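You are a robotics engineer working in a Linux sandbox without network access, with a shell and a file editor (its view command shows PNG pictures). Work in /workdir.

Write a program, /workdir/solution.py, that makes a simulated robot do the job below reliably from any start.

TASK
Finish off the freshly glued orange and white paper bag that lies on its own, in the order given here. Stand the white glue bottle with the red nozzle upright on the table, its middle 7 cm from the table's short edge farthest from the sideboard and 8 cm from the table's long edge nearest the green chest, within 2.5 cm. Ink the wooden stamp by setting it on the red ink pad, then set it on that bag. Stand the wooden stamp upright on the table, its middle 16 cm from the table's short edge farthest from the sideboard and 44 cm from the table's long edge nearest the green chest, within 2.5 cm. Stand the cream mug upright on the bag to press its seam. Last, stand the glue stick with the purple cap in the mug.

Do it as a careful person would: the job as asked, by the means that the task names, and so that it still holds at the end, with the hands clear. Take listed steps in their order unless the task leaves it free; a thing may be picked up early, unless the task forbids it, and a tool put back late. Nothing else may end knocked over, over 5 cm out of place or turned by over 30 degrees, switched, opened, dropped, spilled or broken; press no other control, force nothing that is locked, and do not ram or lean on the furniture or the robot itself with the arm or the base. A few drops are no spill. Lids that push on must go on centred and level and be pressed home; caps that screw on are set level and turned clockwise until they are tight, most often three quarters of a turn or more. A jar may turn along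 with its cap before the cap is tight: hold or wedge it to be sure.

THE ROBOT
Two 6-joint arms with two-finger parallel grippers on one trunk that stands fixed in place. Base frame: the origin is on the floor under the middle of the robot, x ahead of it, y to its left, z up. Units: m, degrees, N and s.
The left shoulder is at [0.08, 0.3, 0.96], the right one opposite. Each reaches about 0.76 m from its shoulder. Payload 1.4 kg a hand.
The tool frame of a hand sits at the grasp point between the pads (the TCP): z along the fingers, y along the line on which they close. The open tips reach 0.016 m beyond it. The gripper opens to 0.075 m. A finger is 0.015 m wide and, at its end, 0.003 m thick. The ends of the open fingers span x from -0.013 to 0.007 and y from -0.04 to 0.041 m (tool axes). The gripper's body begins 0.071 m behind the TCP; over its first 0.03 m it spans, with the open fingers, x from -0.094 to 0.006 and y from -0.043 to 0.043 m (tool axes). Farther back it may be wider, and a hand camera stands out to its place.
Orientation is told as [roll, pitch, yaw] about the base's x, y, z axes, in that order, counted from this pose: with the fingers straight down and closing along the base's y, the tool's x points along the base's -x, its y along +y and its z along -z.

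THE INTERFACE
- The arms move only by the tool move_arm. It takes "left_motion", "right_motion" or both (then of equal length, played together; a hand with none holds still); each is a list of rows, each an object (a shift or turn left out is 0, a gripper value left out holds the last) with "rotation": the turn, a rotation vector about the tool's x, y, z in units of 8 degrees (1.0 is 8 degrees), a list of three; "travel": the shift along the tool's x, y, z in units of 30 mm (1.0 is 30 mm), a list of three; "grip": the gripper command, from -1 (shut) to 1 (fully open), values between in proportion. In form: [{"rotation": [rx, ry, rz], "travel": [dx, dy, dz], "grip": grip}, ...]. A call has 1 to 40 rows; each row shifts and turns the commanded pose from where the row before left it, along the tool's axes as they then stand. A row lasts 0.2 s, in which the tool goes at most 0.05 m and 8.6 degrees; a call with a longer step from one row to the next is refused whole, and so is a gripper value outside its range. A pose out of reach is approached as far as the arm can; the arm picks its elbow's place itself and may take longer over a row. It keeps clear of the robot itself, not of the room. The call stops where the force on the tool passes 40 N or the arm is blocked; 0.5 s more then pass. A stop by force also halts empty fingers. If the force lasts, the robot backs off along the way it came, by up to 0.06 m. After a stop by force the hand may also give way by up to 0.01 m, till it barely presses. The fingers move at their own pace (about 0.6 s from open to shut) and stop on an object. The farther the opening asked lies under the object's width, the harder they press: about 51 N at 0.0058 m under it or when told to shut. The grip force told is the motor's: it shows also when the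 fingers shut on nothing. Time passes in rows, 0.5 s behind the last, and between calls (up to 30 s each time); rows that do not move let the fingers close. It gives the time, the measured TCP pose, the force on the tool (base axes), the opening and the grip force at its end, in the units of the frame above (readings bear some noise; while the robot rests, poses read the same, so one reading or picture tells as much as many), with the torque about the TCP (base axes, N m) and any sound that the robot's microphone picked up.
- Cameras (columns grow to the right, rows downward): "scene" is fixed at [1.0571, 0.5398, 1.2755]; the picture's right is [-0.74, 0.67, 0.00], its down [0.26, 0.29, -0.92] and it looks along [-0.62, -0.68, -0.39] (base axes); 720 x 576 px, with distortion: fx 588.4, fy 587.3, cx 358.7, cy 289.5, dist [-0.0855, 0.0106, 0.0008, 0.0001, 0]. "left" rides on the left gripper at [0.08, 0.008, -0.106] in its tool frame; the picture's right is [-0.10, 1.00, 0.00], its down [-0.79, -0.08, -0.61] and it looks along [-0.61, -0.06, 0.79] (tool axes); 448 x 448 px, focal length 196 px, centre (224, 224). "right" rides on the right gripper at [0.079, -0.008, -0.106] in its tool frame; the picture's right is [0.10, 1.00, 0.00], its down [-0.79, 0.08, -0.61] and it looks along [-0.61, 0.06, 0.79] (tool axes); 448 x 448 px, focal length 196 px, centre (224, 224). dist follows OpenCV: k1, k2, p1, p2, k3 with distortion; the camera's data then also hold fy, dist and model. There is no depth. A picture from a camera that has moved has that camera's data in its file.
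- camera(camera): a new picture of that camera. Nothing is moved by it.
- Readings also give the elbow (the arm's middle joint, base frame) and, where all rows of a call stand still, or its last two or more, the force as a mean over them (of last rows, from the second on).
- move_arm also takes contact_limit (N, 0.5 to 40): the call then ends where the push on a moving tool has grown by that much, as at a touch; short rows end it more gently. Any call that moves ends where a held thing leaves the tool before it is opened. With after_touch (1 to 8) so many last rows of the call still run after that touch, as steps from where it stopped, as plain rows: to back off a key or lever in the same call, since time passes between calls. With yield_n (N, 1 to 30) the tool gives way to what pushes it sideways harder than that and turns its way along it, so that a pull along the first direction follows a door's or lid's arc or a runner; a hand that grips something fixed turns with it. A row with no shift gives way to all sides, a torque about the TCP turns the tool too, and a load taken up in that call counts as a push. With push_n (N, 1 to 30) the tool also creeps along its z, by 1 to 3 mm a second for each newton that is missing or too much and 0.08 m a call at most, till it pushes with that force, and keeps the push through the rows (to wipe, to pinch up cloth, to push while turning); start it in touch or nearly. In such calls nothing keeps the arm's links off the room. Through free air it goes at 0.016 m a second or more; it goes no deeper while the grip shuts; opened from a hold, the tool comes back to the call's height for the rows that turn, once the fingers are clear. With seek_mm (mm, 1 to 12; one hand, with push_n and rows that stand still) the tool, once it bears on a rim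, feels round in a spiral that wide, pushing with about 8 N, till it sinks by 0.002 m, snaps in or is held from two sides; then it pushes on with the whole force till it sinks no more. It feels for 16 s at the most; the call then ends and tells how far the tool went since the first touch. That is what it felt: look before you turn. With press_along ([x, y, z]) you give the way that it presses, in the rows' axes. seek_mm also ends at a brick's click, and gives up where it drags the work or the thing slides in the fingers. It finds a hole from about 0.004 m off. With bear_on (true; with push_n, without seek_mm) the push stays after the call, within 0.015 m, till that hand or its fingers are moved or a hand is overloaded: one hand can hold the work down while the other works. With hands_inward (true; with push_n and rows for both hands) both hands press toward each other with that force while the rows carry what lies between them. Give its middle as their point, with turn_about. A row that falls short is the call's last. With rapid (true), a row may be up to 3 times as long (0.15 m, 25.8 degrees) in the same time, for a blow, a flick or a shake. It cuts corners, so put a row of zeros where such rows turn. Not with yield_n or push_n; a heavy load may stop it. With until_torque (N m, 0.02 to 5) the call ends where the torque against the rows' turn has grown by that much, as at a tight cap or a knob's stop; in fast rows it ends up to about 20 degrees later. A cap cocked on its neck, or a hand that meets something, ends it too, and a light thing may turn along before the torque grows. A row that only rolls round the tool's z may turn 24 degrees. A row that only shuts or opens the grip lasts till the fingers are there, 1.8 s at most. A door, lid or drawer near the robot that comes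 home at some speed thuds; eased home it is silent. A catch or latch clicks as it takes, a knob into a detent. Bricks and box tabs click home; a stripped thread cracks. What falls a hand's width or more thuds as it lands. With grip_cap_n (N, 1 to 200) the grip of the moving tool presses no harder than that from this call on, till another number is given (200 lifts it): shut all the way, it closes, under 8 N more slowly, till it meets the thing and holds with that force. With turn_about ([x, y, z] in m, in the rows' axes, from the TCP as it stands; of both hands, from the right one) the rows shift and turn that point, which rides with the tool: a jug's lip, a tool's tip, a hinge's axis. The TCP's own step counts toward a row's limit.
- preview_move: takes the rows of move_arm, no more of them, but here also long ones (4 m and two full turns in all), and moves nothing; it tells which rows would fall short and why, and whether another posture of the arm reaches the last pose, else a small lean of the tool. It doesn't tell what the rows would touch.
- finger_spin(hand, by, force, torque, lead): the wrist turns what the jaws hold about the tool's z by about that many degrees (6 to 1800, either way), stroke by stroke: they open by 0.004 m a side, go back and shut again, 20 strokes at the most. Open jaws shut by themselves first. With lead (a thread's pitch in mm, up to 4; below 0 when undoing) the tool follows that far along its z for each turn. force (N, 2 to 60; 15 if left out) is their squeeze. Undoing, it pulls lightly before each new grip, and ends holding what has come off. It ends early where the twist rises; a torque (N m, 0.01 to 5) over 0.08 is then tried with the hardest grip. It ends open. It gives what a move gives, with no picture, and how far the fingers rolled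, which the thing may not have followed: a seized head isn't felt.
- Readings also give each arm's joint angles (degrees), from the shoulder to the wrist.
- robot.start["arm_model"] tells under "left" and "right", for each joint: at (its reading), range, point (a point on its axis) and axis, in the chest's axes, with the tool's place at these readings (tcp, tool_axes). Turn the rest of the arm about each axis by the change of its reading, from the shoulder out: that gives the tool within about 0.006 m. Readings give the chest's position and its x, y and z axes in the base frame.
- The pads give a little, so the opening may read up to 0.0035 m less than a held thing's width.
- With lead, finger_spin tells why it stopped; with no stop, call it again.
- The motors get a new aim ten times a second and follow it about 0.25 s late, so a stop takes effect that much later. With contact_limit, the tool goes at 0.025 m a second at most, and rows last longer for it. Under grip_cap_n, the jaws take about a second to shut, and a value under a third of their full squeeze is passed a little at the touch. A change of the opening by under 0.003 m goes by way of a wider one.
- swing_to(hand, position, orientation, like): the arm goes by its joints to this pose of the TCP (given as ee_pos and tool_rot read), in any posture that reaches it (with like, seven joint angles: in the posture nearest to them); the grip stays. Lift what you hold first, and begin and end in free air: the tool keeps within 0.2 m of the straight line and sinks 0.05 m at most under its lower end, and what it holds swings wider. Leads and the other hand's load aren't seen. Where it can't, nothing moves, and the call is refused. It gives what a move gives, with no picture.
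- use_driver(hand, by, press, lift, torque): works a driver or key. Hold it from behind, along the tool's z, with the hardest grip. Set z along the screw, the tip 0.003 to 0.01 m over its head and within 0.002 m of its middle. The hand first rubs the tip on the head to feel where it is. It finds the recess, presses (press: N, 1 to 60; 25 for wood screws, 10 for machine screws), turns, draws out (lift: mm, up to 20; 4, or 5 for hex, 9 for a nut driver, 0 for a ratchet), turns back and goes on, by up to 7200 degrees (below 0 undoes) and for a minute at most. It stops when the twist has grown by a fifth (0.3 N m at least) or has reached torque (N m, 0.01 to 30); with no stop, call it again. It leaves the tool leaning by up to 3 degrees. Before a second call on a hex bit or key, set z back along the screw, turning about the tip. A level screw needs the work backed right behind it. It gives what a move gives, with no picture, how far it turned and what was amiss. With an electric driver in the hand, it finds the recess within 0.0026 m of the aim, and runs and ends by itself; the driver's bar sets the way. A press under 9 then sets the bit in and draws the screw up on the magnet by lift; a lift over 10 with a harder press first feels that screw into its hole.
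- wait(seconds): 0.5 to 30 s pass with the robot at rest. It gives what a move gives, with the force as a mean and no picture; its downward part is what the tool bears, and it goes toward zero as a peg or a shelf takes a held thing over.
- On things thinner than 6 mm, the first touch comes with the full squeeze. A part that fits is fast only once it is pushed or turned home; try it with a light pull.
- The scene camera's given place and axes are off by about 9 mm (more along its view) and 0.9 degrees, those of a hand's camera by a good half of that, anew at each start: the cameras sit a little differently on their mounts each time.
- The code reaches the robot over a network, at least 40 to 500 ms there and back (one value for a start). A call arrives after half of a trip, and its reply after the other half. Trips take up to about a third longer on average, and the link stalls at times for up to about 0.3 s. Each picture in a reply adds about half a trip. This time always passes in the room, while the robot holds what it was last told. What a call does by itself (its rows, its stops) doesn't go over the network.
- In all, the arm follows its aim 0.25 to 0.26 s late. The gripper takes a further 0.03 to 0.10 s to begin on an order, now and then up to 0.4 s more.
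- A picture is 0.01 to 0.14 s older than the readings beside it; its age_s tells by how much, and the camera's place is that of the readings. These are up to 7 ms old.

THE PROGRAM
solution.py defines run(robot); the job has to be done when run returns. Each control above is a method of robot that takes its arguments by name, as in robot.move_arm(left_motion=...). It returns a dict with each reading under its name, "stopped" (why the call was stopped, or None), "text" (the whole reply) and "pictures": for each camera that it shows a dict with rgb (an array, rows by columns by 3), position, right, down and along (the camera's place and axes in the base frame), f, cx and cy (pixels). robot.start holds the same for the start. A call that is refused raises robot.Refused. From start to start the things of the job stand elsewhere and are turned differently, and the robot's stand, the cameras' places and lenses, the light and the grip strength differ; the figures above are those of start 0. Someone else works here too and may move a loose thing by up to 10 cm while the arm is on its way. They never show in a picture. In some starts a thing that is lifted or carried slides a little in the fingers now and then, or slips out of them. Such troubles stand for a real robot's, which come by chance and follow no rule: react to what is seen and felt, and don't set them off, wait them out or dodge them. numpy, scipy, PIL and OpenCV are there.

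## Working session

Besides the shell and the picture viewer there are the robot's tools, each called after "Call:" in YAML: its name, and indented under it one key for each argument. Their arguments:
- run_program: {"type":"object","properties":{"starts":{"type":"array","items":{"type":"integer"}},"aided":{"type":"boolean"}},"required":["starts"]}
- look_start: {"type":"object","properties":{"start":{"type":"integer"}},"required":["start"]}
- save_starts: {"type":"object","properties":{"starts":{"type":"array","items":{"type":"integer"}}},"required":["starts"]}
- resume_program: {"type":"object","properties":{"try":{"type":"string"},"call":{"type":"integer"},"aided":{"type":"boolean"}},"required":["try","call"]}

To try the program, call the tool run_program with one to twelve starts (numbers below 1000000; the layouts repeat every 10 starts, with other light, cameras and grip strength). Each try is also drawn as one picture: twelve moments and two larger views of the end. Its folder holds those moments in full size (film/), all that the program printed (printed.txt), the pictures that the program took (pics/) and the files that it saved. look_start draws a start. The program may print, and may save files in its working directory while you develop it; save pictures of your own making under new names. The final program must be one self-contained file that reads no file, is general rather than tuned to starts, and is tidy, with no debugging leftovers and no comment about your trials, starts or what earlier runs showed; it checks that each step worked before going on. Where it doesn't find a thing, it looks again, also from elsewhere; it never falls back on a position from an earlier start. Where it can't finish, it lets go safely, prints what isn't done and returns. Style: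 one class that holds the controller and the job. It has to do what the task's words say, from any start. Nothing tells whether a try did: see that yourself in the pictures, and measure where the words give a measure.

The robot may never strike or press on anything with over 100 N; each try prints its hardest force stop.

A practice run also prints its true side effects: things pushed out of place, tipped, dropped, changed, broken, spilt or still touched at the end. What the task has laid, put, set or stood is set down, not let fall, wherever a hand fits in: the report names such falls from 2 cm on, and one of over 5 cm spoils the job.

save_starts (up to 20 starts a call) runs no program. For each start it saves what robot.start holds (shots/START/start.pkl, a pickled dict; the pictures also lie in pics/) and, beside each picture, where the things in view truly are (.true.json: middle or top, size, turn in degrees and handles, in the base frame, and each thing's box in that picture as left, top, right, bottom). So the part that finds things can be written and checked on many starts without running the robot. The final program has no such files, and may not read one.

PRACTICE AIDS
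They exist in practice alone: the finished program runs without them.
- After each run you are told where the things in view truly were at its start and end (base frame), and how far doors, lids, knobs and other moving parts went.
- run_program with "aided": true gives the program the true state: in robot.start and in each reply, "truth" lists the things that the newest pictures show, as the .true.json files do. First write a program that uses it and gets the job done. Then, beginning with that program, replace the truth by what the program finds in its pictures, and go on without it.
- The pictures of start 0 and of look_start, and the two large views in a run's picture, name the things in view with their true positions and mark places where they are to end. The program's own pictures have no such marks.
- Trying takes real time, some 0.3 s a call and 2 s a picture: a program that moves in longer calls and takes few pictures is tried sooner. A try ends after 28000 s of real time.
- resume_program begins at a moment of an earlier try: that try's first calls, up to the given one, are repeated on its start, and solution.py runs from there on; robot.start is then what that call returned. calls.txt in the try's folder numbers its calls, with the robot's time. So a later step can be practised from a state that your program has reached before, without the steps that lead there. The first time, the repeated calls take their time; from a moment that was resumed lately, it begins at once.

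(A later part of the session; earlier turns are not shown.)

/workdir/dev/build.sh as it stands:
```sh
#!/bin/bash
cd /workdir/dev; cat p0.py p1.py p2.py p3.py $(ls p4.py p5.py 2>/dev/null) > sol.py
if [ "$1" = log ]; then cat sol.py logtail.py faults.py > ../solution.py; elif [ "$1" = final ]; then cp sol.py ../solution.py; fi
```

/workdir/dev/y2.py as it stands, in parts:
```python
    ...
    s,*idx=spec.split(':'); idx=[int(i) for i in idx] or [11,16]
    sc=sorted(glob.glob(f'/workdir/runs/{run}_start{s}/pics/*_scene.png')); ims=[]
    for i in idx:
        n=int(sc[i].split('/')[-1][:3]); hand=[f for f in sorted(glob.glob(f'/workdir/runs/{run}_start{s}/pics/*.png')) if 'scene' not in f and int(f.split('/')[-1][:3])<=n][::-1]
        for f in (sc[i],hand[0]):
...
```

View /workdir/dev/a.png

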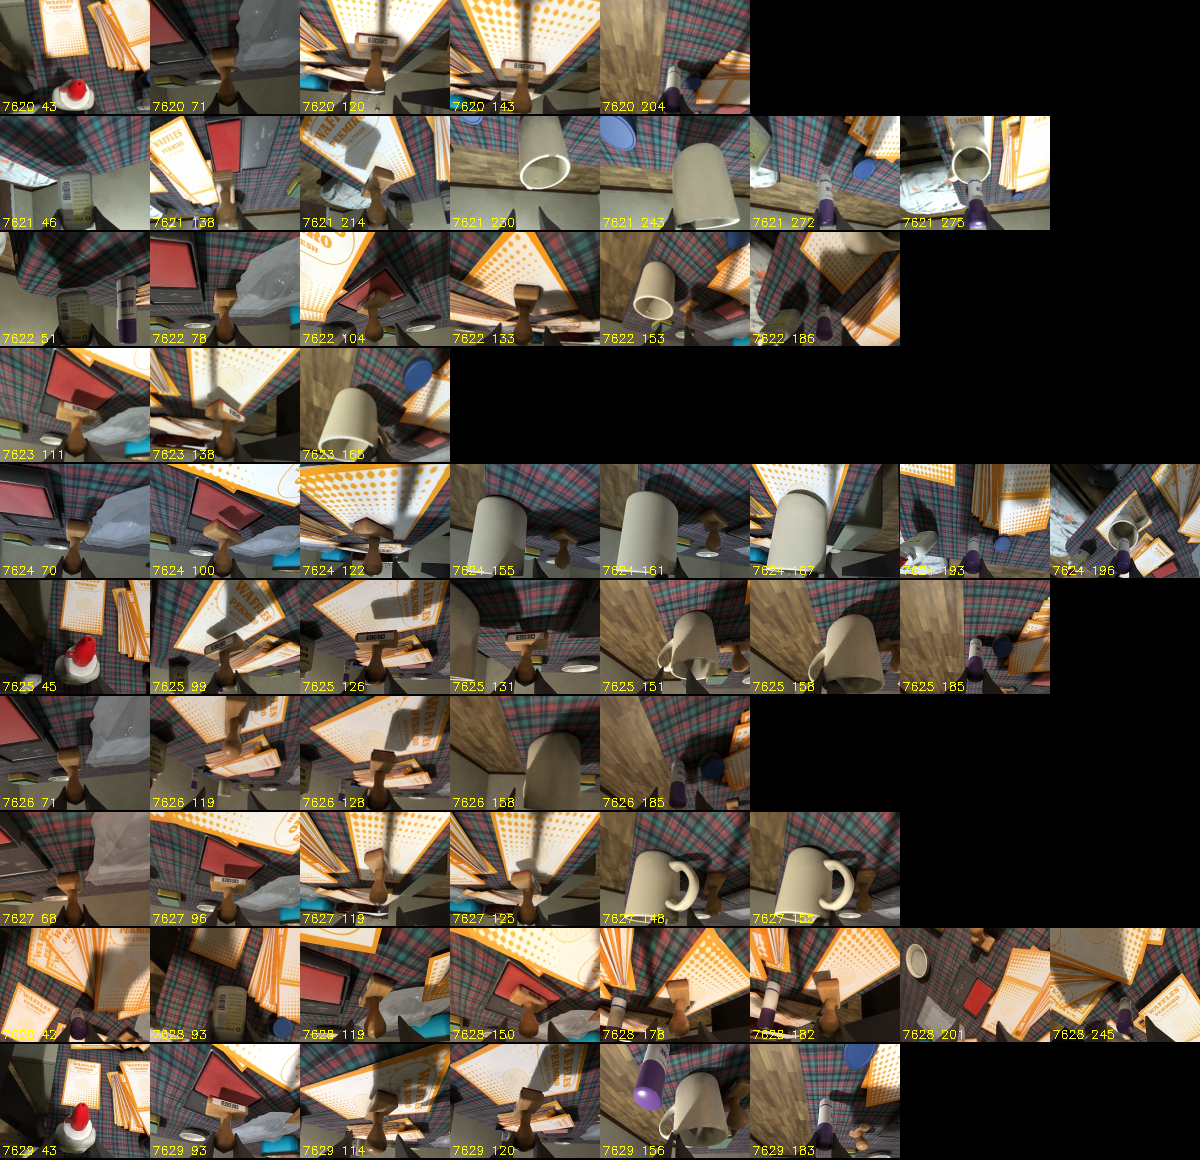

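```bash
cd /workdir; cat > dev/y6.py <<'E'
# for each run: the hand pictures that follow a long series of moves (releases), where red ink pad or bag is likely
import sys,glob,cv2,numpy as np
run=sys.argv[1]; rows=[]
for s in sys.argv[2:]:
    d=f'/workdir/runs/{run}_start{s}'; ims=[]; last=0
    for f in sorted(glob.glob(d+'/pics/*.png')):
        n=int(f.split('/')[-1][:3]); gap,last=n-last,n
        if 'scene' in f or n<65 or gap<6: continue
        im=cv2.resize(cv2.imread(f)[:290,70:378],(136,128),interpolation=cv2.INTER_AREA); cv2.putText(im,f'{s} {n}',(2,124),0,.4,(0,255,255),1); ims.append(im)
    rows.append(np.hstack(ims[:10]))
w=max(r.shape[1] for r in rows)
cv2.imwrite('/workdir/dev/a.png',np.vstack([np.pad(r,((0,2),(0,w-r.shape[1]),(0,0))) for r in rows]))
E
python dev/y6.py 016 7620 7621 7622 7623 7624 7625 7626 7627 7628 7629
```

```text
(no output)
```

View /workdir/dev/a.png

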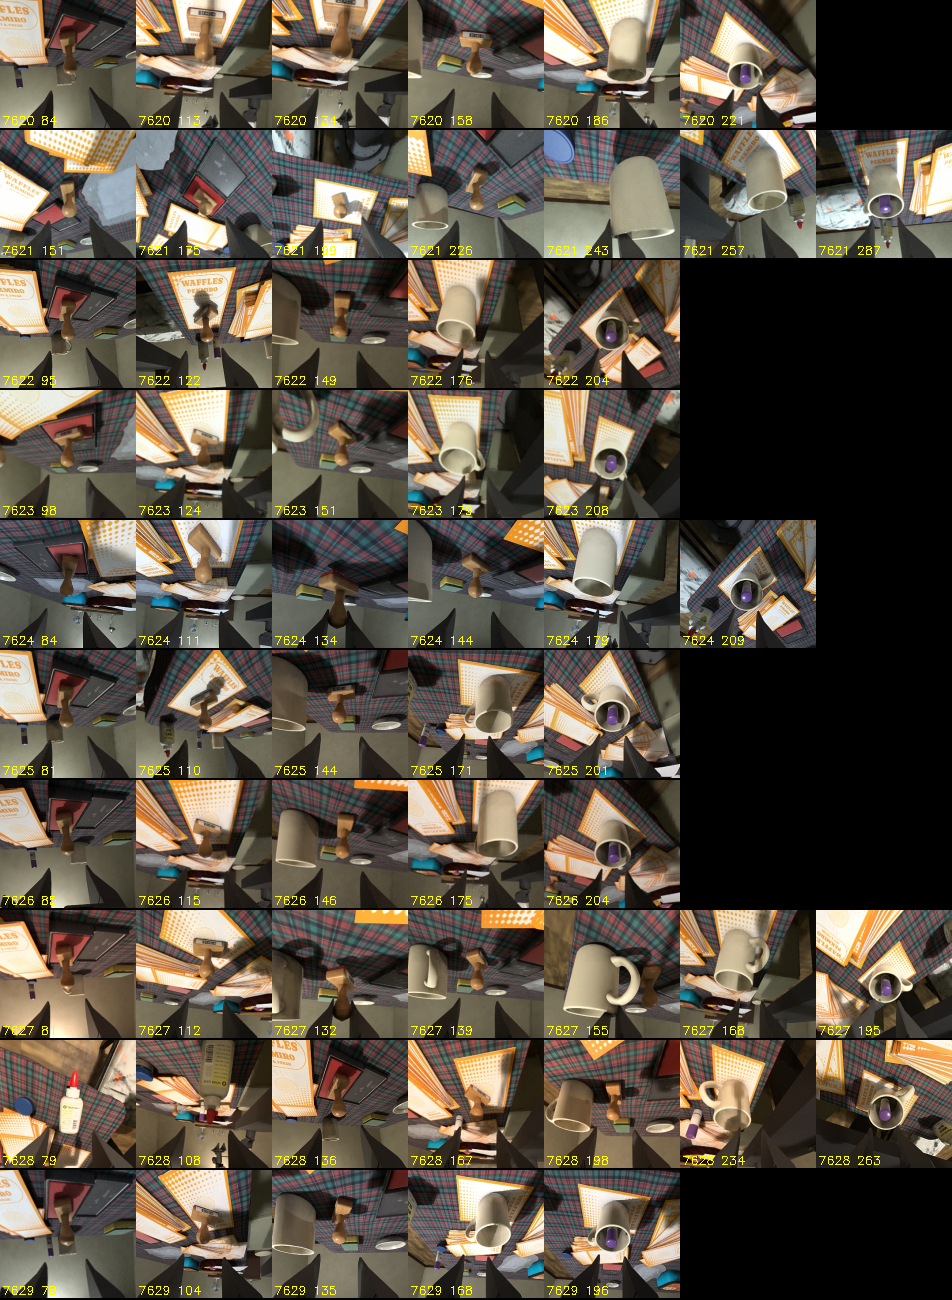

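```bash
cd /workdir; dev/build.sh log; cmp dev/sol.py dev/final_015.py && echo same
```

```text
same
```

Call:
run_program:
  starts: [7620,7621,7623,7628]
  aided: true

```text
start 7620: the program ran to its end; ended at 401 s after 256 calls; force stops 0; side effects: none; picture: runs/017_start7620/film.png
truly, at the start (base frame, m): glue bottle middle [0.403, -0.238, 0.765], turned -87.0 degrees; rubber stamp middle [0.71, 0.074, 0.789], turned 0.0 degrees; ink pad top [0.653, -0.023, 0.764], turned -90.0 degrees; folded bag blank middle [0.379, -0.047, 0.751], its own corners [[0.348, 0.037, 0.751], [0.345, -0.112, 0.751], [0.33, -0.125, 0.751], [0.334, 0.038, 0.751]], 49% lying open; mug middle [0.759, -0.274, 0.797], turned 8.0 degrees; glue stick middle [0.531, -0.273, 0.798], turned 109.0 degrees; pressed-flat bag blank middle [0.422, 0.299, 0.754], its own corners [[0.517, 0.281, 0.754], [0.398, 0.392, 0.754], [0.328, 0.317, 0.754], [0.447, 0.206, 0.754]], 100% lying open; printed sheet middle [0.425, 0.253, 0.753], its own corners [[0.326, 0.372, 0.753], [0.298, 0.164, 0.753], [0.524, 0.134, 0.752], [0.552, 0.343, 0.752]], 100% lying open; printed sheet middle [0.426, 0.252, 0.753], its own corners [[0.326, 0.371, 0.753], [0.3, 0.162, 0.753], [0.526, 0.134, 0.753], [0.552, 0.343, 0.753]], 100% lying open; printed sheet middle [0.43, 0.256, 0.752], its own corners [[0.333, 0.377, 0.752], [0.302, 0.169, 0.752], [0.527, 0.136, 0.752], [0.558, 0.343, 0.751]], 100% lying open; printed sheet middle [0.419, 0.244, 0.75], its own corners [[0.314, 0.358, 0.75], [0.297, 0.149, 0.75], [0.524, 0.131, 0.75], [0.541, 0.34, 0.75]], 100% lying open; plain sheet middle [0.413, 0.433, 0.808], its own corners [[0.288, 0.411, 0.797], [0.477, 0.322, 0.811],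 [0.539, 0.455, 0.799], [0.349, 0.544, 0.812]], 100% lying open; drink sachet middle [0.491, 0.414, 0.798], turned -91.0 degrees; pressed-flat bag blank middle [0.47, 0.206, 0.761], its own corners [[0.374, 0.213, 0.763], [0.505, 0.117, 0.762], [0.566, 0.199, 0.757], [0.435, 0.296, 0.758]], 100% lying open; pressed-flat bag blank middle [0.462, 0.192, 0.761], its own corners [[0.367, 0.207, 0.762], [0.49, 0.1, 0.762], [0.557, 0.178, 0.757], [0.434, 0.285, 0.757]], 100% lying open; pressed-flat bag blank middle [0.459, 0.189, 0.76], its own corners [[0.363, 0.193, 0.761], [0.497, 0.101, 0.761], [0.555, 0.185, 0.756], [0.421, 0.278, 0.757]], 100% lying open
truly, at the end (base frame, m): glue bottle middle [0.38, -0.245, 0.799], turned -176.0 degrees; rubber stamp middle [0.732, -0.145, 0.789], turned -151.0 degrees; ink pad top [0.653, -0.023, 0.764], turned -90.0 degrees; folded bag blank middle [0.403, -0.055, 0.75], its own corners [[0.366, 0.027, 0.751], [0.374, -0.122, 0.751], [0.359, -0.136, 0.751], [0.352, 0.026, 0.751]], 50% lying open; mug middle [0.413, -0.026, 0.798], turned 76.0 degrees; glue stick middle [0.408, -0.045, 0.806], turned 144.0 degrees; plain sheet middle [0.413, 0.433, 0.808], its own corners [[0.288, 0.411, 0.797], [0.477, 0.322, 0.811], [0.539, 0.455, 0.799], [0.349, 0.544, 0.812]], 100% lying open; glue nozzle middle [0.379, -0.245, 0.868], turned to 0.0 degrees (shut 0.0, open 180.0); glue cap middle [0.38, -0.245, 0.849], turned -176.0 degrees; drink sachet middle [0.491, 0.414, 0.798], turned -91.0 degrees; wooden bowl middle [0.51, 0.502, 0.781], turned -90.0 degrees; pressed-flat bag blank middle [0.422, 0.299, 0.754], its own corners [[0.517, 0.281, 0.754], [0.398, 0.392, 0.754], [0.328, 0.317, 0.754], [0.447, 0.206, 0.754]], 100% lying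 open; wooden stick middle [0.562, 0.579, 0.82], turned -22.0 degrees; printed sheet middle [0.425, 0.253, 0.753], its own corners [[0.326, 0.372, 0.753], [0.298, 0.164, 0.753], [0.524, 0.134, 0.752], [0.552, 0.343, 0.752]], 100% lying open; printed sheet middle [0.426, 0.252, 0.753], its own corners [[0.326, 0.371, 0.753], [0.3, 0.162, 0.753], [0.526, 0.134, 0.753], [0.552, 0.343, 0.753]], 100% lying open; printed sheet middle [0.428, 0.251, 0.752], its own corners [[0.327, 0.369, 0.752], [0.303, 0.16, 0.752], [0.529, 0.134, 0.752], [0.553, 0.343, 0.752]], 100% lying open
truly, parts that move: glue nozzle turns from 0 (shut) to 180 (open) degrees: -0 at the start, -0 to -0 on the way, 0 at the end
calls 257 real 992

start 7621: the program ran to its end; ended at 162 s after 50 calls; force stops 0; side effects: none; picture: runs/017_start7621/film.png
truly, at the start (base frame, m): glue bottle middle [0.488, 0.082, 0.765], turned -42.0 degrees; rubber stamp middle [0.513, 0.534, 0.789], turned 45.0 degrees; ink pad top [0.513, 0.411, 0.764], turned -45.0 degrees; folded bag blank middle [0.337, 0.199, 0.751], its own corners [[0.255, 0.237, 0.751], [0.358, 0.13, 0.751], [0.357, 0.109, 0.751], [0.245, 0.228, 0.751]], 49% lying open; mug middle [0.691, 0.244, 0.797], turned -50.0 degrees; glue stick middle [0.568, 0.128, 0.798], turned -155.0 degrees; pressed-flat bag blank middle [0.225, 0.359, 0.754], its own corners [[0.219, 0.262, 0.752], [0.314, 0.394, 0.754], [0.231, 0.455, 0.754], [0.135, 0.323, 0.755]], 100% lying open; pressed-flat bag blank middle [0.225, 0.358, 0.753], its own corners [[0.222, 0.262, 0.751], [0.314, 0.396, 0.753], [0.229, 0.455, 0.754], [0.137, 0.32, 0.754]], 100% lying open; pressed-flat bag blank middle [0.232, 0.392, 0.757], its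 own corners [[0.191, 0.305, 0.757], [0.329, 0.392, 0.756], [0.274, 0.479, 0.754], [0.136, 0.392, 0.756]], 100% lying open; pressed-flat bag blank middle [0.241, 0.391, 0.755], its own corners [[0.233, 0.295, 0.753], [0.33, 0.426, 0.754], [0.248, 0.487, 0.754], [0.151, 0.357, 0.756]], 100% lying open; pressed-flat bag blank middle [0.262, 0.442, 0.768], its own corners [[0.174, 0.402, 0.77], [0.335, 0.38, 0.768], [0.349, 0.481, 0.763], [0.188, 0.504, 0.766]], 100% lying open; top blank of the fanned pile middle [0.267, 0.443, 0.769], its own corners [[0.179, 0.426, 0.771], [0.325, 0.399, 0.769], [0.336, 0.382, 0.77], [0.176, 0.412, 0.772]], 52% lying open; pressed-flat bag blank middle [0.229, 0.421, 0.759], its own corners [[0.16, 0.353, 0.76], [0.32, 0.387, 0.759], [0.298, 0.488, 0.755], [0.139, 0.454, 0.756]], 100% lying open; pressed-flat bag blank middle [0.231, 0.42, 0.758], its own corners [[0.165, 0.349, 0.759], [0.323, 0.39, 0.758], [0.297, 0.49, 0.754], [0.139, 0.449, 0.755]], 100% lying open; pressed-flat bag blank middle [0.226, 0.423, 0.76], its own corners [[0.155, 0.358, 0.761], [0.315, 0.387, 0.761], [0.297, 0.488, 0.756], [0.137, 0.459, 0.757]], 100% lying open; pressed-flat bag blank middle [0.226, 0.428, 0.761], its own corners [[0.148, 0.37, 0.762], [0.311, 0.382, 0.762], [0.303, 0.485, 0.757], [0.141, 0.473, 0.757]], 100% lying open
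truly, at the end (base frame, m): glue bottle middle [0.488, 0.082, 0.765], turned -42.0 degrees; rubber stamp middle [0.513, 0.534, 0.789], turned 45.0 degrees; ink pad top [0.513, 0.411, 0.764], turned -45.0 degrees; folded bag blank middle [0.337, 0.199, 0.751], its own corners [[0.255, 0.237, 0.751], [0.358, 0.13, 0.751], [0.357, 0.109, 0.751], [0.245, 0.228, 0.751]], 49% lying open; mug middle [0.691, 0.244, 0.797], turned -50.0 degrees; glue stick middle [0.568, 0.128, 0.798], turned -155.0 degrees; pressed-flat bag blank middle [0.27, 0.471, 0.765], its own corners [[0.184, 0.426, 0.769], [0.347, 0.412, 0.765], [0.356, 0.515, 0.759], [0.193, 0.529, 0.764]], 100% lying open; top blank of the fanned pile middle [0.267, 0.443, 0.769], its own corners [[0.179, 0.426, 0.771], [0.325, 0.399, 0.769], [0.336, 0.382, 0.77], [0.176, 0.412, 0.772]], 52% lying open; pressed-flat bag blank middle [0.262, 0.442, 0.768], its own corners [[0.174, 0.402, 0.77], [0.335, 0.38, 0.768], [0.349, 0.481, 0.763], [0.188, 0.504, 0.766]], 100% lying open; pressed-flat bag blank middle [0.287, 0.484, 0.762], its own corners [[0.21, 0.426, 0.767], [0.373, 0.439, 0.76], [0.364, 0.542, 0.755], [0.202, 0.529, 0.761]], 100% lying open; pressed-flat bag blank middle [0.251, 0.442, 0.764], its own corners [[0.171, 0.388, 0.766], [0.334, 0.393, 0.764], [0.331, 0.496, 0.758], [0.168, 0.491, 0.762]], 100% lying open; pressed-flat bag blank middle [0.237, 0.438, 0.763], its own corners [[0.158, 0.383, 0.764], [0.321, 0.39, 0.764], [0.317, 0.492, 0.758], [0.154, 0.486, 0.76]], 100% lying open; pressed-flat bag blank middle [0.226, 0.428, 0.761], its own corners [[0.148, 0.37, 0.762], [0.311, 0.382, 0.762], [0.303, 0.485, 0.757], [0.141, 0.473, 0.757]], 100% lying open; pressed-flat bag blank middle [0.226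, 0.423, 0.76], its own corners [[0.155, 0.358, 0.761], [0.315, 0.387, 0.761], [0.297, 0.488, 0.756], [0.137, 0.459, 0.757]], 100% lying open; pressed-flat bag blank middle [0.229, 0.421, 0.759], its own corners [[0.16, 0.353, 0.76], [0.32, 0.387, 0.759], [0.298, 0.488, 0.755], [0.139, 0.454, 0.756]], 100% lying open; pressed-flat bag blank middle [0.231, 0.42, 0.758], its own corners [[0.165, 0.349, 0.759], [0.323, 0.39, 0.758], [0.297, 0.49, 0.754], [0.139, 0.449, 0.755]], 100% lying open
truly, parts that move: glue nozzle turns from 0 (shut) to 180 (open) degrees: -0 at the start, -0 to -0 on the way, -0 at the end
Giving up: I cannot find the mug.
Not done: stand the glue bottle at its place; ink the stamp; stamp the bag; stand the stamp at its place; stand the mug on the bag; stand the glue stick in the mug.
calls 51 real 371

start 7623: the program ran to its end; ended at 321 s after 194 calls; force stops 0; side effects: none; picture: runs/017_start7623/film.png
truly, at the start (base frame, m): glue bottle middle [0.353, -0.288, 0.765], turned -87.0 degrees; rubber stamp middle [0.6, 0.02, 0.789], turned 0.0 degrees; ink pad top [0.603, -0.073, 0.764], turned -90.0 degrees; folded bag blank middle [0.329, -0.097, 0.751], its own corners [[0.298, -0.013, 0.751], [0.295, -0.162, 0.751], [0.28, -0.175, 0.751], [0.284, -0.012, 0.751]], 49% lying open; mug middle [0.595, -0.314, 0.797], turned 85.0 degrees; glue stick middle [0.451, -0.341, 0.798], turned -92.0 degrees; plain sheet middle [0.363, 0.383, 0.808], its own corners [[0.238, 0.361, 0.797], [0.427, 0.272, 0.811], [0.489, 0.405, 0.799], [0.299, 0.494, 0.812]], 100% lying open; drink sachet middle [0.441, 0.364, 0.798], turned -91.0 degrees; drink sachet middle [0.44, 0.362, 0.789], turned -94.0 degrees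; drink sachet middle [0.439, 0.364, 0.781], turned -88.0 degrees; drink sachet middle [0.438, 0.362, 0.773], turned -91.0 degrees; pressed-flat bag blank middle [0.372, 0.249, 0.754], its own corners [[0.467, 0.231, 0.754], [0.348, 0.343, 0.754], [0.277, 0.267, 0.754], [0.397, 0.156, 0.754]], 100% lying open; drink sachet middle [0.437, 0.364, 0.764], turned -94.0 degrees; glue cap middle [0.304, -0.29, 0.765], turned -87.0 degrees; jar lid middle [0.503, -0.269, 0.775], turned 59.0 degrees; glue nozzle middle [0.285, -0.292, 0.765], turned to -0.0 degrees (shut 0.0, open 180.0)
truly, at the end (base frame, m): glue bottle middle [0.32, -0.295, 0.799], turned 16.0 degrees; rubber stamp middle [0.682, -0.199, 0.789], turned -89.0 degrees; ink pad top [0.603, -0.072, 0.764], turned -90.0 degrees; folded bag blank middle [0.316, -0.096, 0.75], its own corners [[0.289, -0.01, 0.751], [0.28, -0.159, 0.751], [0.265, -0.172, 0.751], [0.275, -0.009, 0.751]], 50% lying open; mug middle [0.314, -0.079, 0.798], turned 123.0 degrees; glue stick middle [0.319, -0.093, 0.806], turned -53.0 degrees; glue nozzle middle [0.32, -0.295, 0.868], turned to 0.0 degrees (shut 0.0, open 180.0); plain sheet middle [0.363, 0.383, 0.808], its own corners [[0.238, 0.361, 0.797], [0.427, 0.272, 0.811], [0.489, 0.405, 0.799], [0.299, 0.494, 0.812]], 100% lying open; glue cap middle [0.32, -0.295, 0.849], turned 16.0 degrees; cracker pack middle [0.378, 0.455, 0.777], turned -15.0 degrees; wafer pack middle [0.452, 0.47, 0.77], turned -25.0 degrees; drink sachet middle [0.441, 0.364, 0.798], turned -91.0 degrees; drink sachet middle [0.44, 0.362, 0.789], turned -94.0 degrees; wooden bowl middle [0.46, 0.452, 0.781], turned -90.0 degrees; drink sachet middle [0.439, 0.364, 0.781], turned -88.0 degrees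; drink sachet middle [0.438, 0.362, 0.773], turned -91.0 degrees
truly, parts that move: glue nozzle turns from 0 (shut) to 180 (open) degrees: -0 at the start, -0 to -0 on the way, 0 at the end
calls 195 real 792

start 7628: the program ran to its end; ended at 400 s after 241 calls; force stops 0; side effects: none; picture: runs/017_start7628/film.png
truly, at the start (base frame, m): glue bottle middle [0.303, -0.238, 0.765], turned -87.0 degrees; rubber stamp middle [0.547, 0.072, 0.789], turned 0.0 degrees; ink pad top [0.553, -0.023, 0.764], turned -90.0 degrees; folded bag blank middle [0.279, -0.047, 0.751], its own corners [[0.248, 0.037, 0.751], [0.245, -0.112, 0.751], [0.23, -0.125, 0.751], [0.234, 0.038, 0.751]], 49% lying open; mug middle [0.614, -0.266, 0.797], turned -94.0 degrees; glue stick middle [0.396, -0.237, 0.798], turned -138.0 degrees; drink sachet middle [0.391, 0.414, 0.798], turned -91.0 degrees; jar lid middle [0.453, -0.219, 0.775], turned 59.0 degrees; drink sachet middle [0.39, 0.412, 0.789], turned -94.0 degrees; pressed-flat bag blank middle [0.322, 0.299, 0.754], its own corners [[0.417, 0.281, 0.754], [0.298, 0.393, 0.754], [0.227, 0.317, 0.754], [0.347, 0.206, 0.754]], 100% lying open; drink sachet middle [0.389, 0.414, 0.781], turned -88.0 degrees; printed sheet middle [0.33, 0.256, 0.752], its own corners [[0.233, 0.377, 0.752], [0.202, 0.17, 0.752], [0.427, 0.136, 0.752], [0.458, 0.343, 0.751]], 100% lying open; balm jar middle [0.453, -0.219, 0.764], turned 59.0 degrees; pressed-flat bag blank middle [0.37, 0.206, 0.761], its own corners [[0.274, 0.213, 0.763], [0.405, 0.117, 0.762], [0.466, 0.2, 0.757], [0.335, 0.296, 0.758]], 100% lying open; printed sheet middle [0.326, 0.252, 0.753], its own corners [[0.226, 0.371, 0.753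], [0.2, 0.162, 0.753], [0.426, 0.134, 0.753], [0.452, 0.343, 0.753]], 100% lying open; drink sachet middle [0.388, 0.412, 0.773], turned -91.0 degrees
truly, at the end (base frame, m): glue bottle middle [0.266, -0.239, 0.799], turned 163.0 degrees; rubber stamp middle [0.627, -0.154, 0.789], turned 180.0 degrees; ink pad top [0.553, -0.023, 0.764], turned -90.0 degrees; folded bag blank middle [0.282, -0.043, 0.75], its own corners [[0.251, 0.041, 0.751], [0.249, -0.108, 0.751], [0.234, -0.122, 0.751], [0.237, 0.041, 0.751]], 52% lying open; mug middle [0.293, -0.058, 0.798], turned -57.0 degrees; glue stick middle [0.281, -0.044, 0.806], turned -134.0 degrees; plain sheet middle [0.313, 0.433, 0.808], its own corners [[0.188, 0.411, 0.797], [0.377, 0.322, 0.811], [0.439, 0.455, 0.799], [0.249, 0.544, 0.812]], 100% lying open; cracker pack middle [0.328, 0.505, 0.777], turned -15.0 degrees; drink sachet middle [0.391, 0.414, 0.798], turned -91.0 degrees; drink sachet middle [0.39, 0.412, 0.789], turned -94.0 degrees; drink sachet middle [0.389, 0.414, 0.781], turned -88.0 degrees; wafer pack middle [0.402, 0.52, 0.77], turned -25.0 degrees; drink sachet middle [0.388, 0.412, 0.773], turned -91.0 degrees; wooden bowl middle [0.41, 0.502, 0.781], turned -90.0 degrees; wooden stick middle [0.462, 0.579, 0.82], turned -22.0 degrees; drink sachet middle [0.387, 0.414, 0.764], turned -94.0 degrees
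truly, parts that move: glue nozzle turns from 0 (shut) to 180 (open) degrees: -0 at the start, -0 to -0 on the way, 0 at the end
calls 242 real 1003
```

```bash
cd /workdir; export OMP_NUM_THREADS=1 OPENBLAS_NUM_THREADS=1; timeout 100 python dev/rep.py 017_start7621 2 | cut -c1-170 | head -40; timeout 100 python dev/rep.py 017_start7620 1 | cut -c1-150 | head -70; timeout 200 python dev/rep.py pics 017_start7621 24 44
```

```text
23   search glue bottle 0.88 was [.88] d
23 find glue bottle looks3 | err[ 7 -5 1] tilt 90/90 foot0.75
23   search stamp 0.90 was [.9] d
23 find stamp looks0 | err[14 -2 0] tilt 0/0 foot0.75
23   search mug 0.56 was [.38] d
26   search mug 0.00 was [.25] d
28 unmatched
29   search mug 0.00 was [.15] d
32   search mug 0.00 was [.14] d
35   search mug 0.00 was [.09] d
36   search mug 0.00 was [.1] d
39   search mug 0.00 was [.1] d
42   search mug 0.00 was [.13] d
45   search mug 0.00 was [.09] d
49   search mug 0.00 was [.29] d
49 find mug looks26
   Giving up: I cannot find the mug.
Not done: stand the glue bottle at its place; ink the stamp; stamp the bag; stand the stamp at its place; stand the mug on the bag; stand the glue stick in the mug.
calls 51 real 371
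20 PLAN glue bottle right c2.1 lean45>45 t1
33 load q0.79 G[ 0 3 53] lean43 roll0 w52.4 | err[-6 -3 0] tilt 88/89 foot0.78
37 load q0.71 G[-2 3 59] lean45 roll3 w52.4 | err[-9 -2 -6] tilt 3/0 foot0.768
45 == glue bottle at its place True off[10 -5]t0 | err[-7 -5 1] tilt 0/0 foot0.75
45 PLAN stamp left c3.7 lean56>56 t1
60 load q0.90 G[-8 0 61] lean55 roll2 w30.1 | err[-2 -7 -1] tilt 1/2 foot0.779
64 load q0.87 G[-8 0 61] lean56 roll2 w30.1 | err[-3 -7 0] tilt 1/1 foot0.779
73 == ink the stamp True off[-3 0]t0 | err[-4 -7 0] tilt 0/0 foot0.764
73 PLAN stamp right c1.2 lean48>48 t1
91 load q0.88 G[ 0 0 57] lean49 roll1 w29.5 | err[-4 -7 0] tilt 2/1 foot0.791
95 load q0.78 G[ 0 -9 56] lean68 roll-1 w29.5 | err[-5 0 0] tilt 19/1 foot0.769
95 line_up FALSE
96 carry NONE
96 carry NONE
96 carry NONE
96 carry NONE
96 carry NONE
96 carry NONE
96 carry NONE
96 carry NONE
96 carry NONE
96 carry NONE
96 carry NONE
96 carry NONE
96 carry NONE
96 carry NONE
96 carry NONE
96 carry NONE
96 carry NONE
96 carry NONE
96 carry NONE
96 carry NONE
96 carry NONE
96 carry NONE
101 put_aside
102 TRUE MOVE folded bag blank [23 -8 -1] tilt None
103 MISSING bag [.31]
107   search bag 0.96 was [.96] d[23 -8 1]
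107 find bag looks4 | err[ 0 -2 2] tilt 0/None foot0
107 == stamp the bag False off[-21 12]t0 | err[-4 -2 -2] tilt 19/0 foot0.751
111 find stamp looks4 | err[-5 -4 1] tilt 0/0 foot0.751
111 REVISED [np.True_, np.False_, False, False, False, False]
111 PLAN stamp right c1.4 lean48>48 t3
124 load q0.79 G[ 0 -1 55] lean48 roll1 w29.1 | err[-5 -2 0] tilt 1/0 foot0.779
130 load q0.89 G[-1 0 55] lean49 roll2 w29.1 | err[-3 -7 0] tilt 1/1 foot0.78
138 == ink the stamp True off[0 2]t0 | err[-4 -7 0] tilt 0/0 foot0.764
138 PLAN stamp right c1.3 lean48>48 t1
153 load q0.88 G[-1 1 57] lean49 roll1 w29.1 | err[-6 -8 -2] tilt 2/0 foot0.802
157 load q0.88 G[-1 1 56] lean49 roll1 w29.1 | err[-4 -4 1] tilt 1/1 foot0.767
165 == stamp the bag True off[8 5]t0 | err[-4 -6 0] tilt 0/0 foot0.751
165 PLAN stamp right c1.8 lean56>56 t4
178 load q0.86 G[-1 0 54] lean56 roll1 w29.1 | err[-6 -2 0] tilt 1/1 foot0.783
182 load q0.92 G[-1 0 54] lean57 roll2 w29.1 | err[-3 -8 0] tilt 1/0 foot0.769
190 == d the stamp at its place True off[2 5]t0 | err[-3 -9 0] tilt 0/0 foot0.75
190 PLAN mug right c4.1 lean48>48 t3
204 TRUE MOVE ink pad [36 0 -6] tilt 0
204 load q0.92 G[-10 36 82] lean50 roll-3 w8.7 | err[-1 -6 4] tilt 3/1 foot0.783
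208 TRUE MOVE ink pad [-36  0  6] tilt None
208 load q0.91 G[-9 36 82] lean42 roll-3 w7.7 | err[-4 -4 3] tilt 7/7 foot0.762
216 == stand the mug on the bag True off[ 5 11]t0 | err[-3 -5 2] tilt 0/0 foot0.75
216 PLAN glue stick right c2.0 lean16>16 t11
231 load q0.78 G[-2 4 84] lean16 roll-0 w23.6 | err[-6 -6 2] tilt 1/1 foot0.784
235 load q0.71 G[-3 4 84] lean16 roll0 w23.6 | err[-4 -5 3] tilt 0/1 foot0.87
238 load q0.72 G[-3 4 84] lean16 roll0 w23.6 | err[-4 -4 2] tilt 1/1 foot0.861
247 == he glue stick in the mug True off[ 0 -1]t0 | err[-6 -6 4] tilt 0/0 foot0.757
255 find glue stick looks6 | err[-4 -6 4] tilt 0/0 foot0.757
   calls 257 real 992
```

View /workdir/dev/a.png

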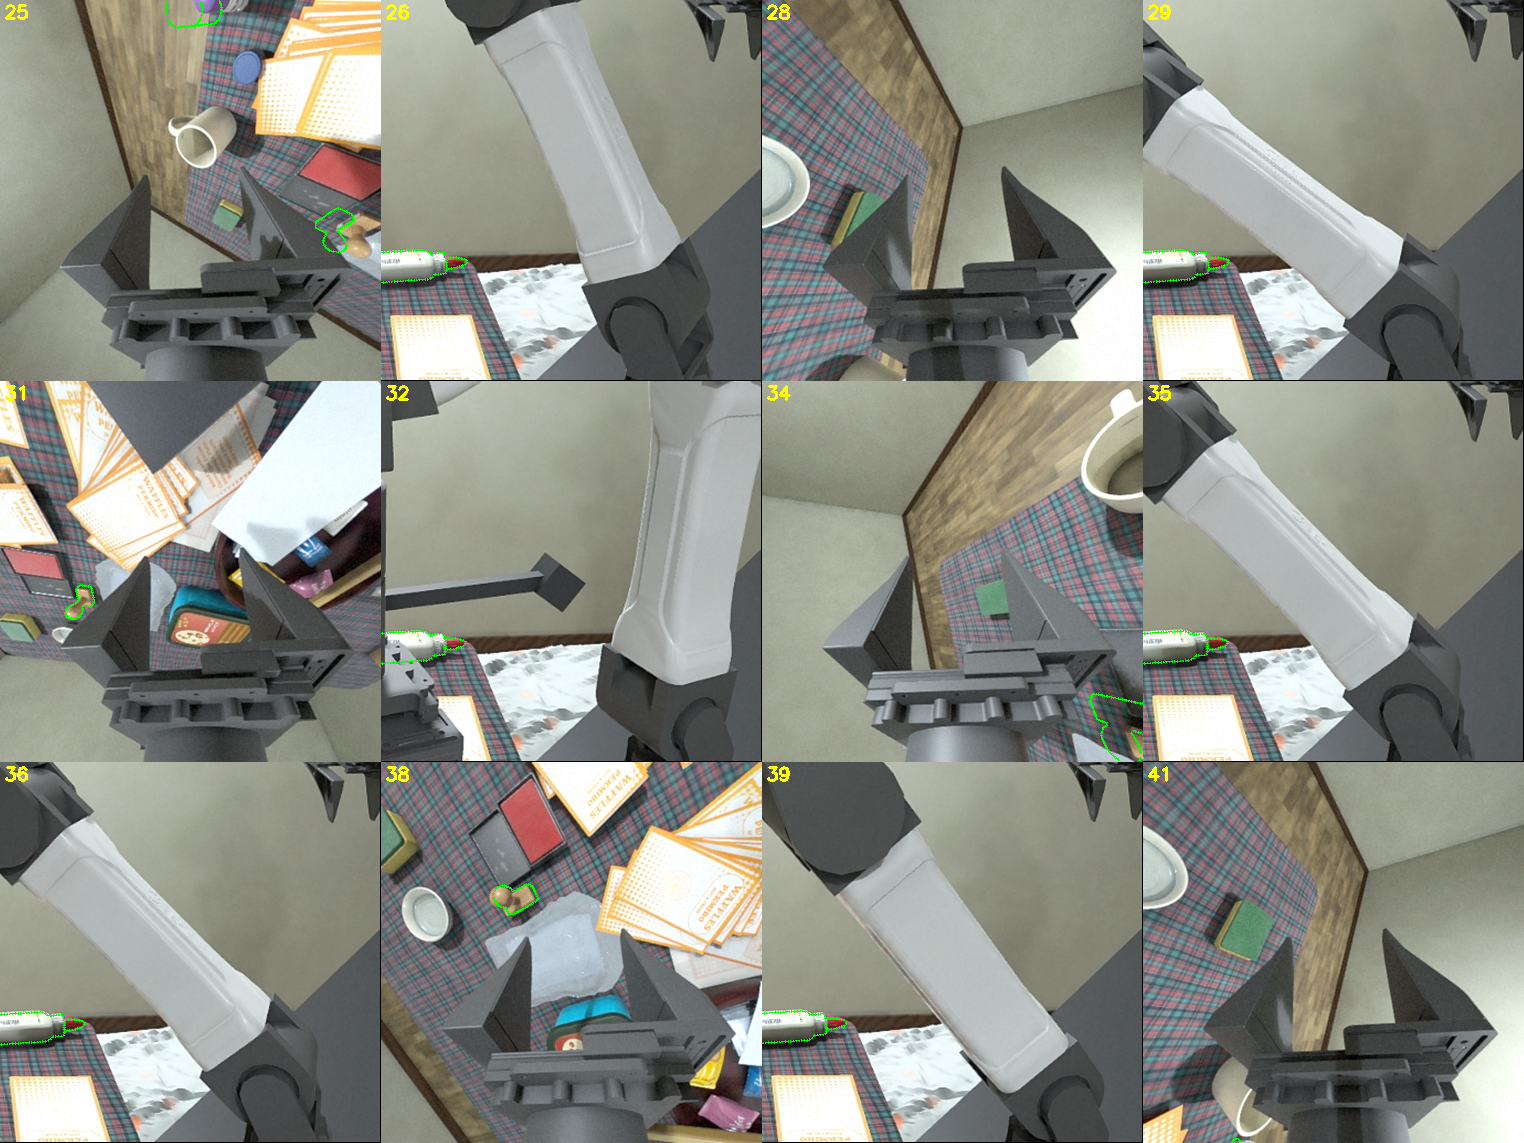

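```bash
cd /workdir; export OMP_NUM_THREADS=1 OPENBLAS_NUM_THREADS=1; timeout 100 python dev/rep.py 017_start7620 3 88 101 | grep -v "carry NONE" | cut -c1-150 | head -30; timeout 100 python dev/rep.py 017_start7621 3 0 24 | cut -c1-150 | head -20
```

```text
87 move True x3 [0 1 2] [0.2 0.1 0.2]
88 grip r w29.5 f39.8 F[-1.0, 0.4, -0.2]
89 move True x1 [3 1 6] [ 0.4 -0.8 -0.1]
91 load q0.88 G[ 0 0 57] lean49 roll1 w29.5 | err[-4 -7 0] tilt 2/1 foot0.791
93 move True x1 [0 0 2] [0.2 0.2 0. ]
95 load q0.78 G[ 0 -9 56] lean68 roll-1 w29.5 | err[-5 0 0] tilt 19/1 foot0.769
95   track glue stick [.86] | err[-7 -5 2] tilt 0/0 foot0.75
95   track glue bottle [.79] | err[-7 -5 1] tilt 0/0 foot0.75
95   track mug [.95] | err[-6 -5 2] tilt 0/0 foot0.75
95   track ink pad [.88] | err[-2 -5 0] tilt 0/None foot0
95   track bag [.97] | err[ 0 -2 0] tilt 0/None foot0
95 line_up FALSE
96 move True x1 [1 0 3] [ 0.2 -0.4 -0. ]
97 move True x1 [ 0 -1 -1] [-0.3  0.2 -0.1]
100 grip r w62.3 f0.1 F[-0.8, 0.5, 0.1]
   calls 257 real 992
23   search glue bottle 0.88 was [.88] d
23 find glue bottle looks3 | err[ 7 -5 1] tilt 90/90 foot0.75
23   search stamp 0.90 was [.9] d
23 find stamp looks0 | err[14 -2 0] tilt 0/0 foot0.75
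23   search mug 0.56 was [.38] d
   Giving up: I cannot find the mug.
Not done: stand the glue bottle at its place; ink the stamp; stamp the bag; stand the stamp at its place; stand the mug on the bag; stand the glue sti
calls 51 real 371
```

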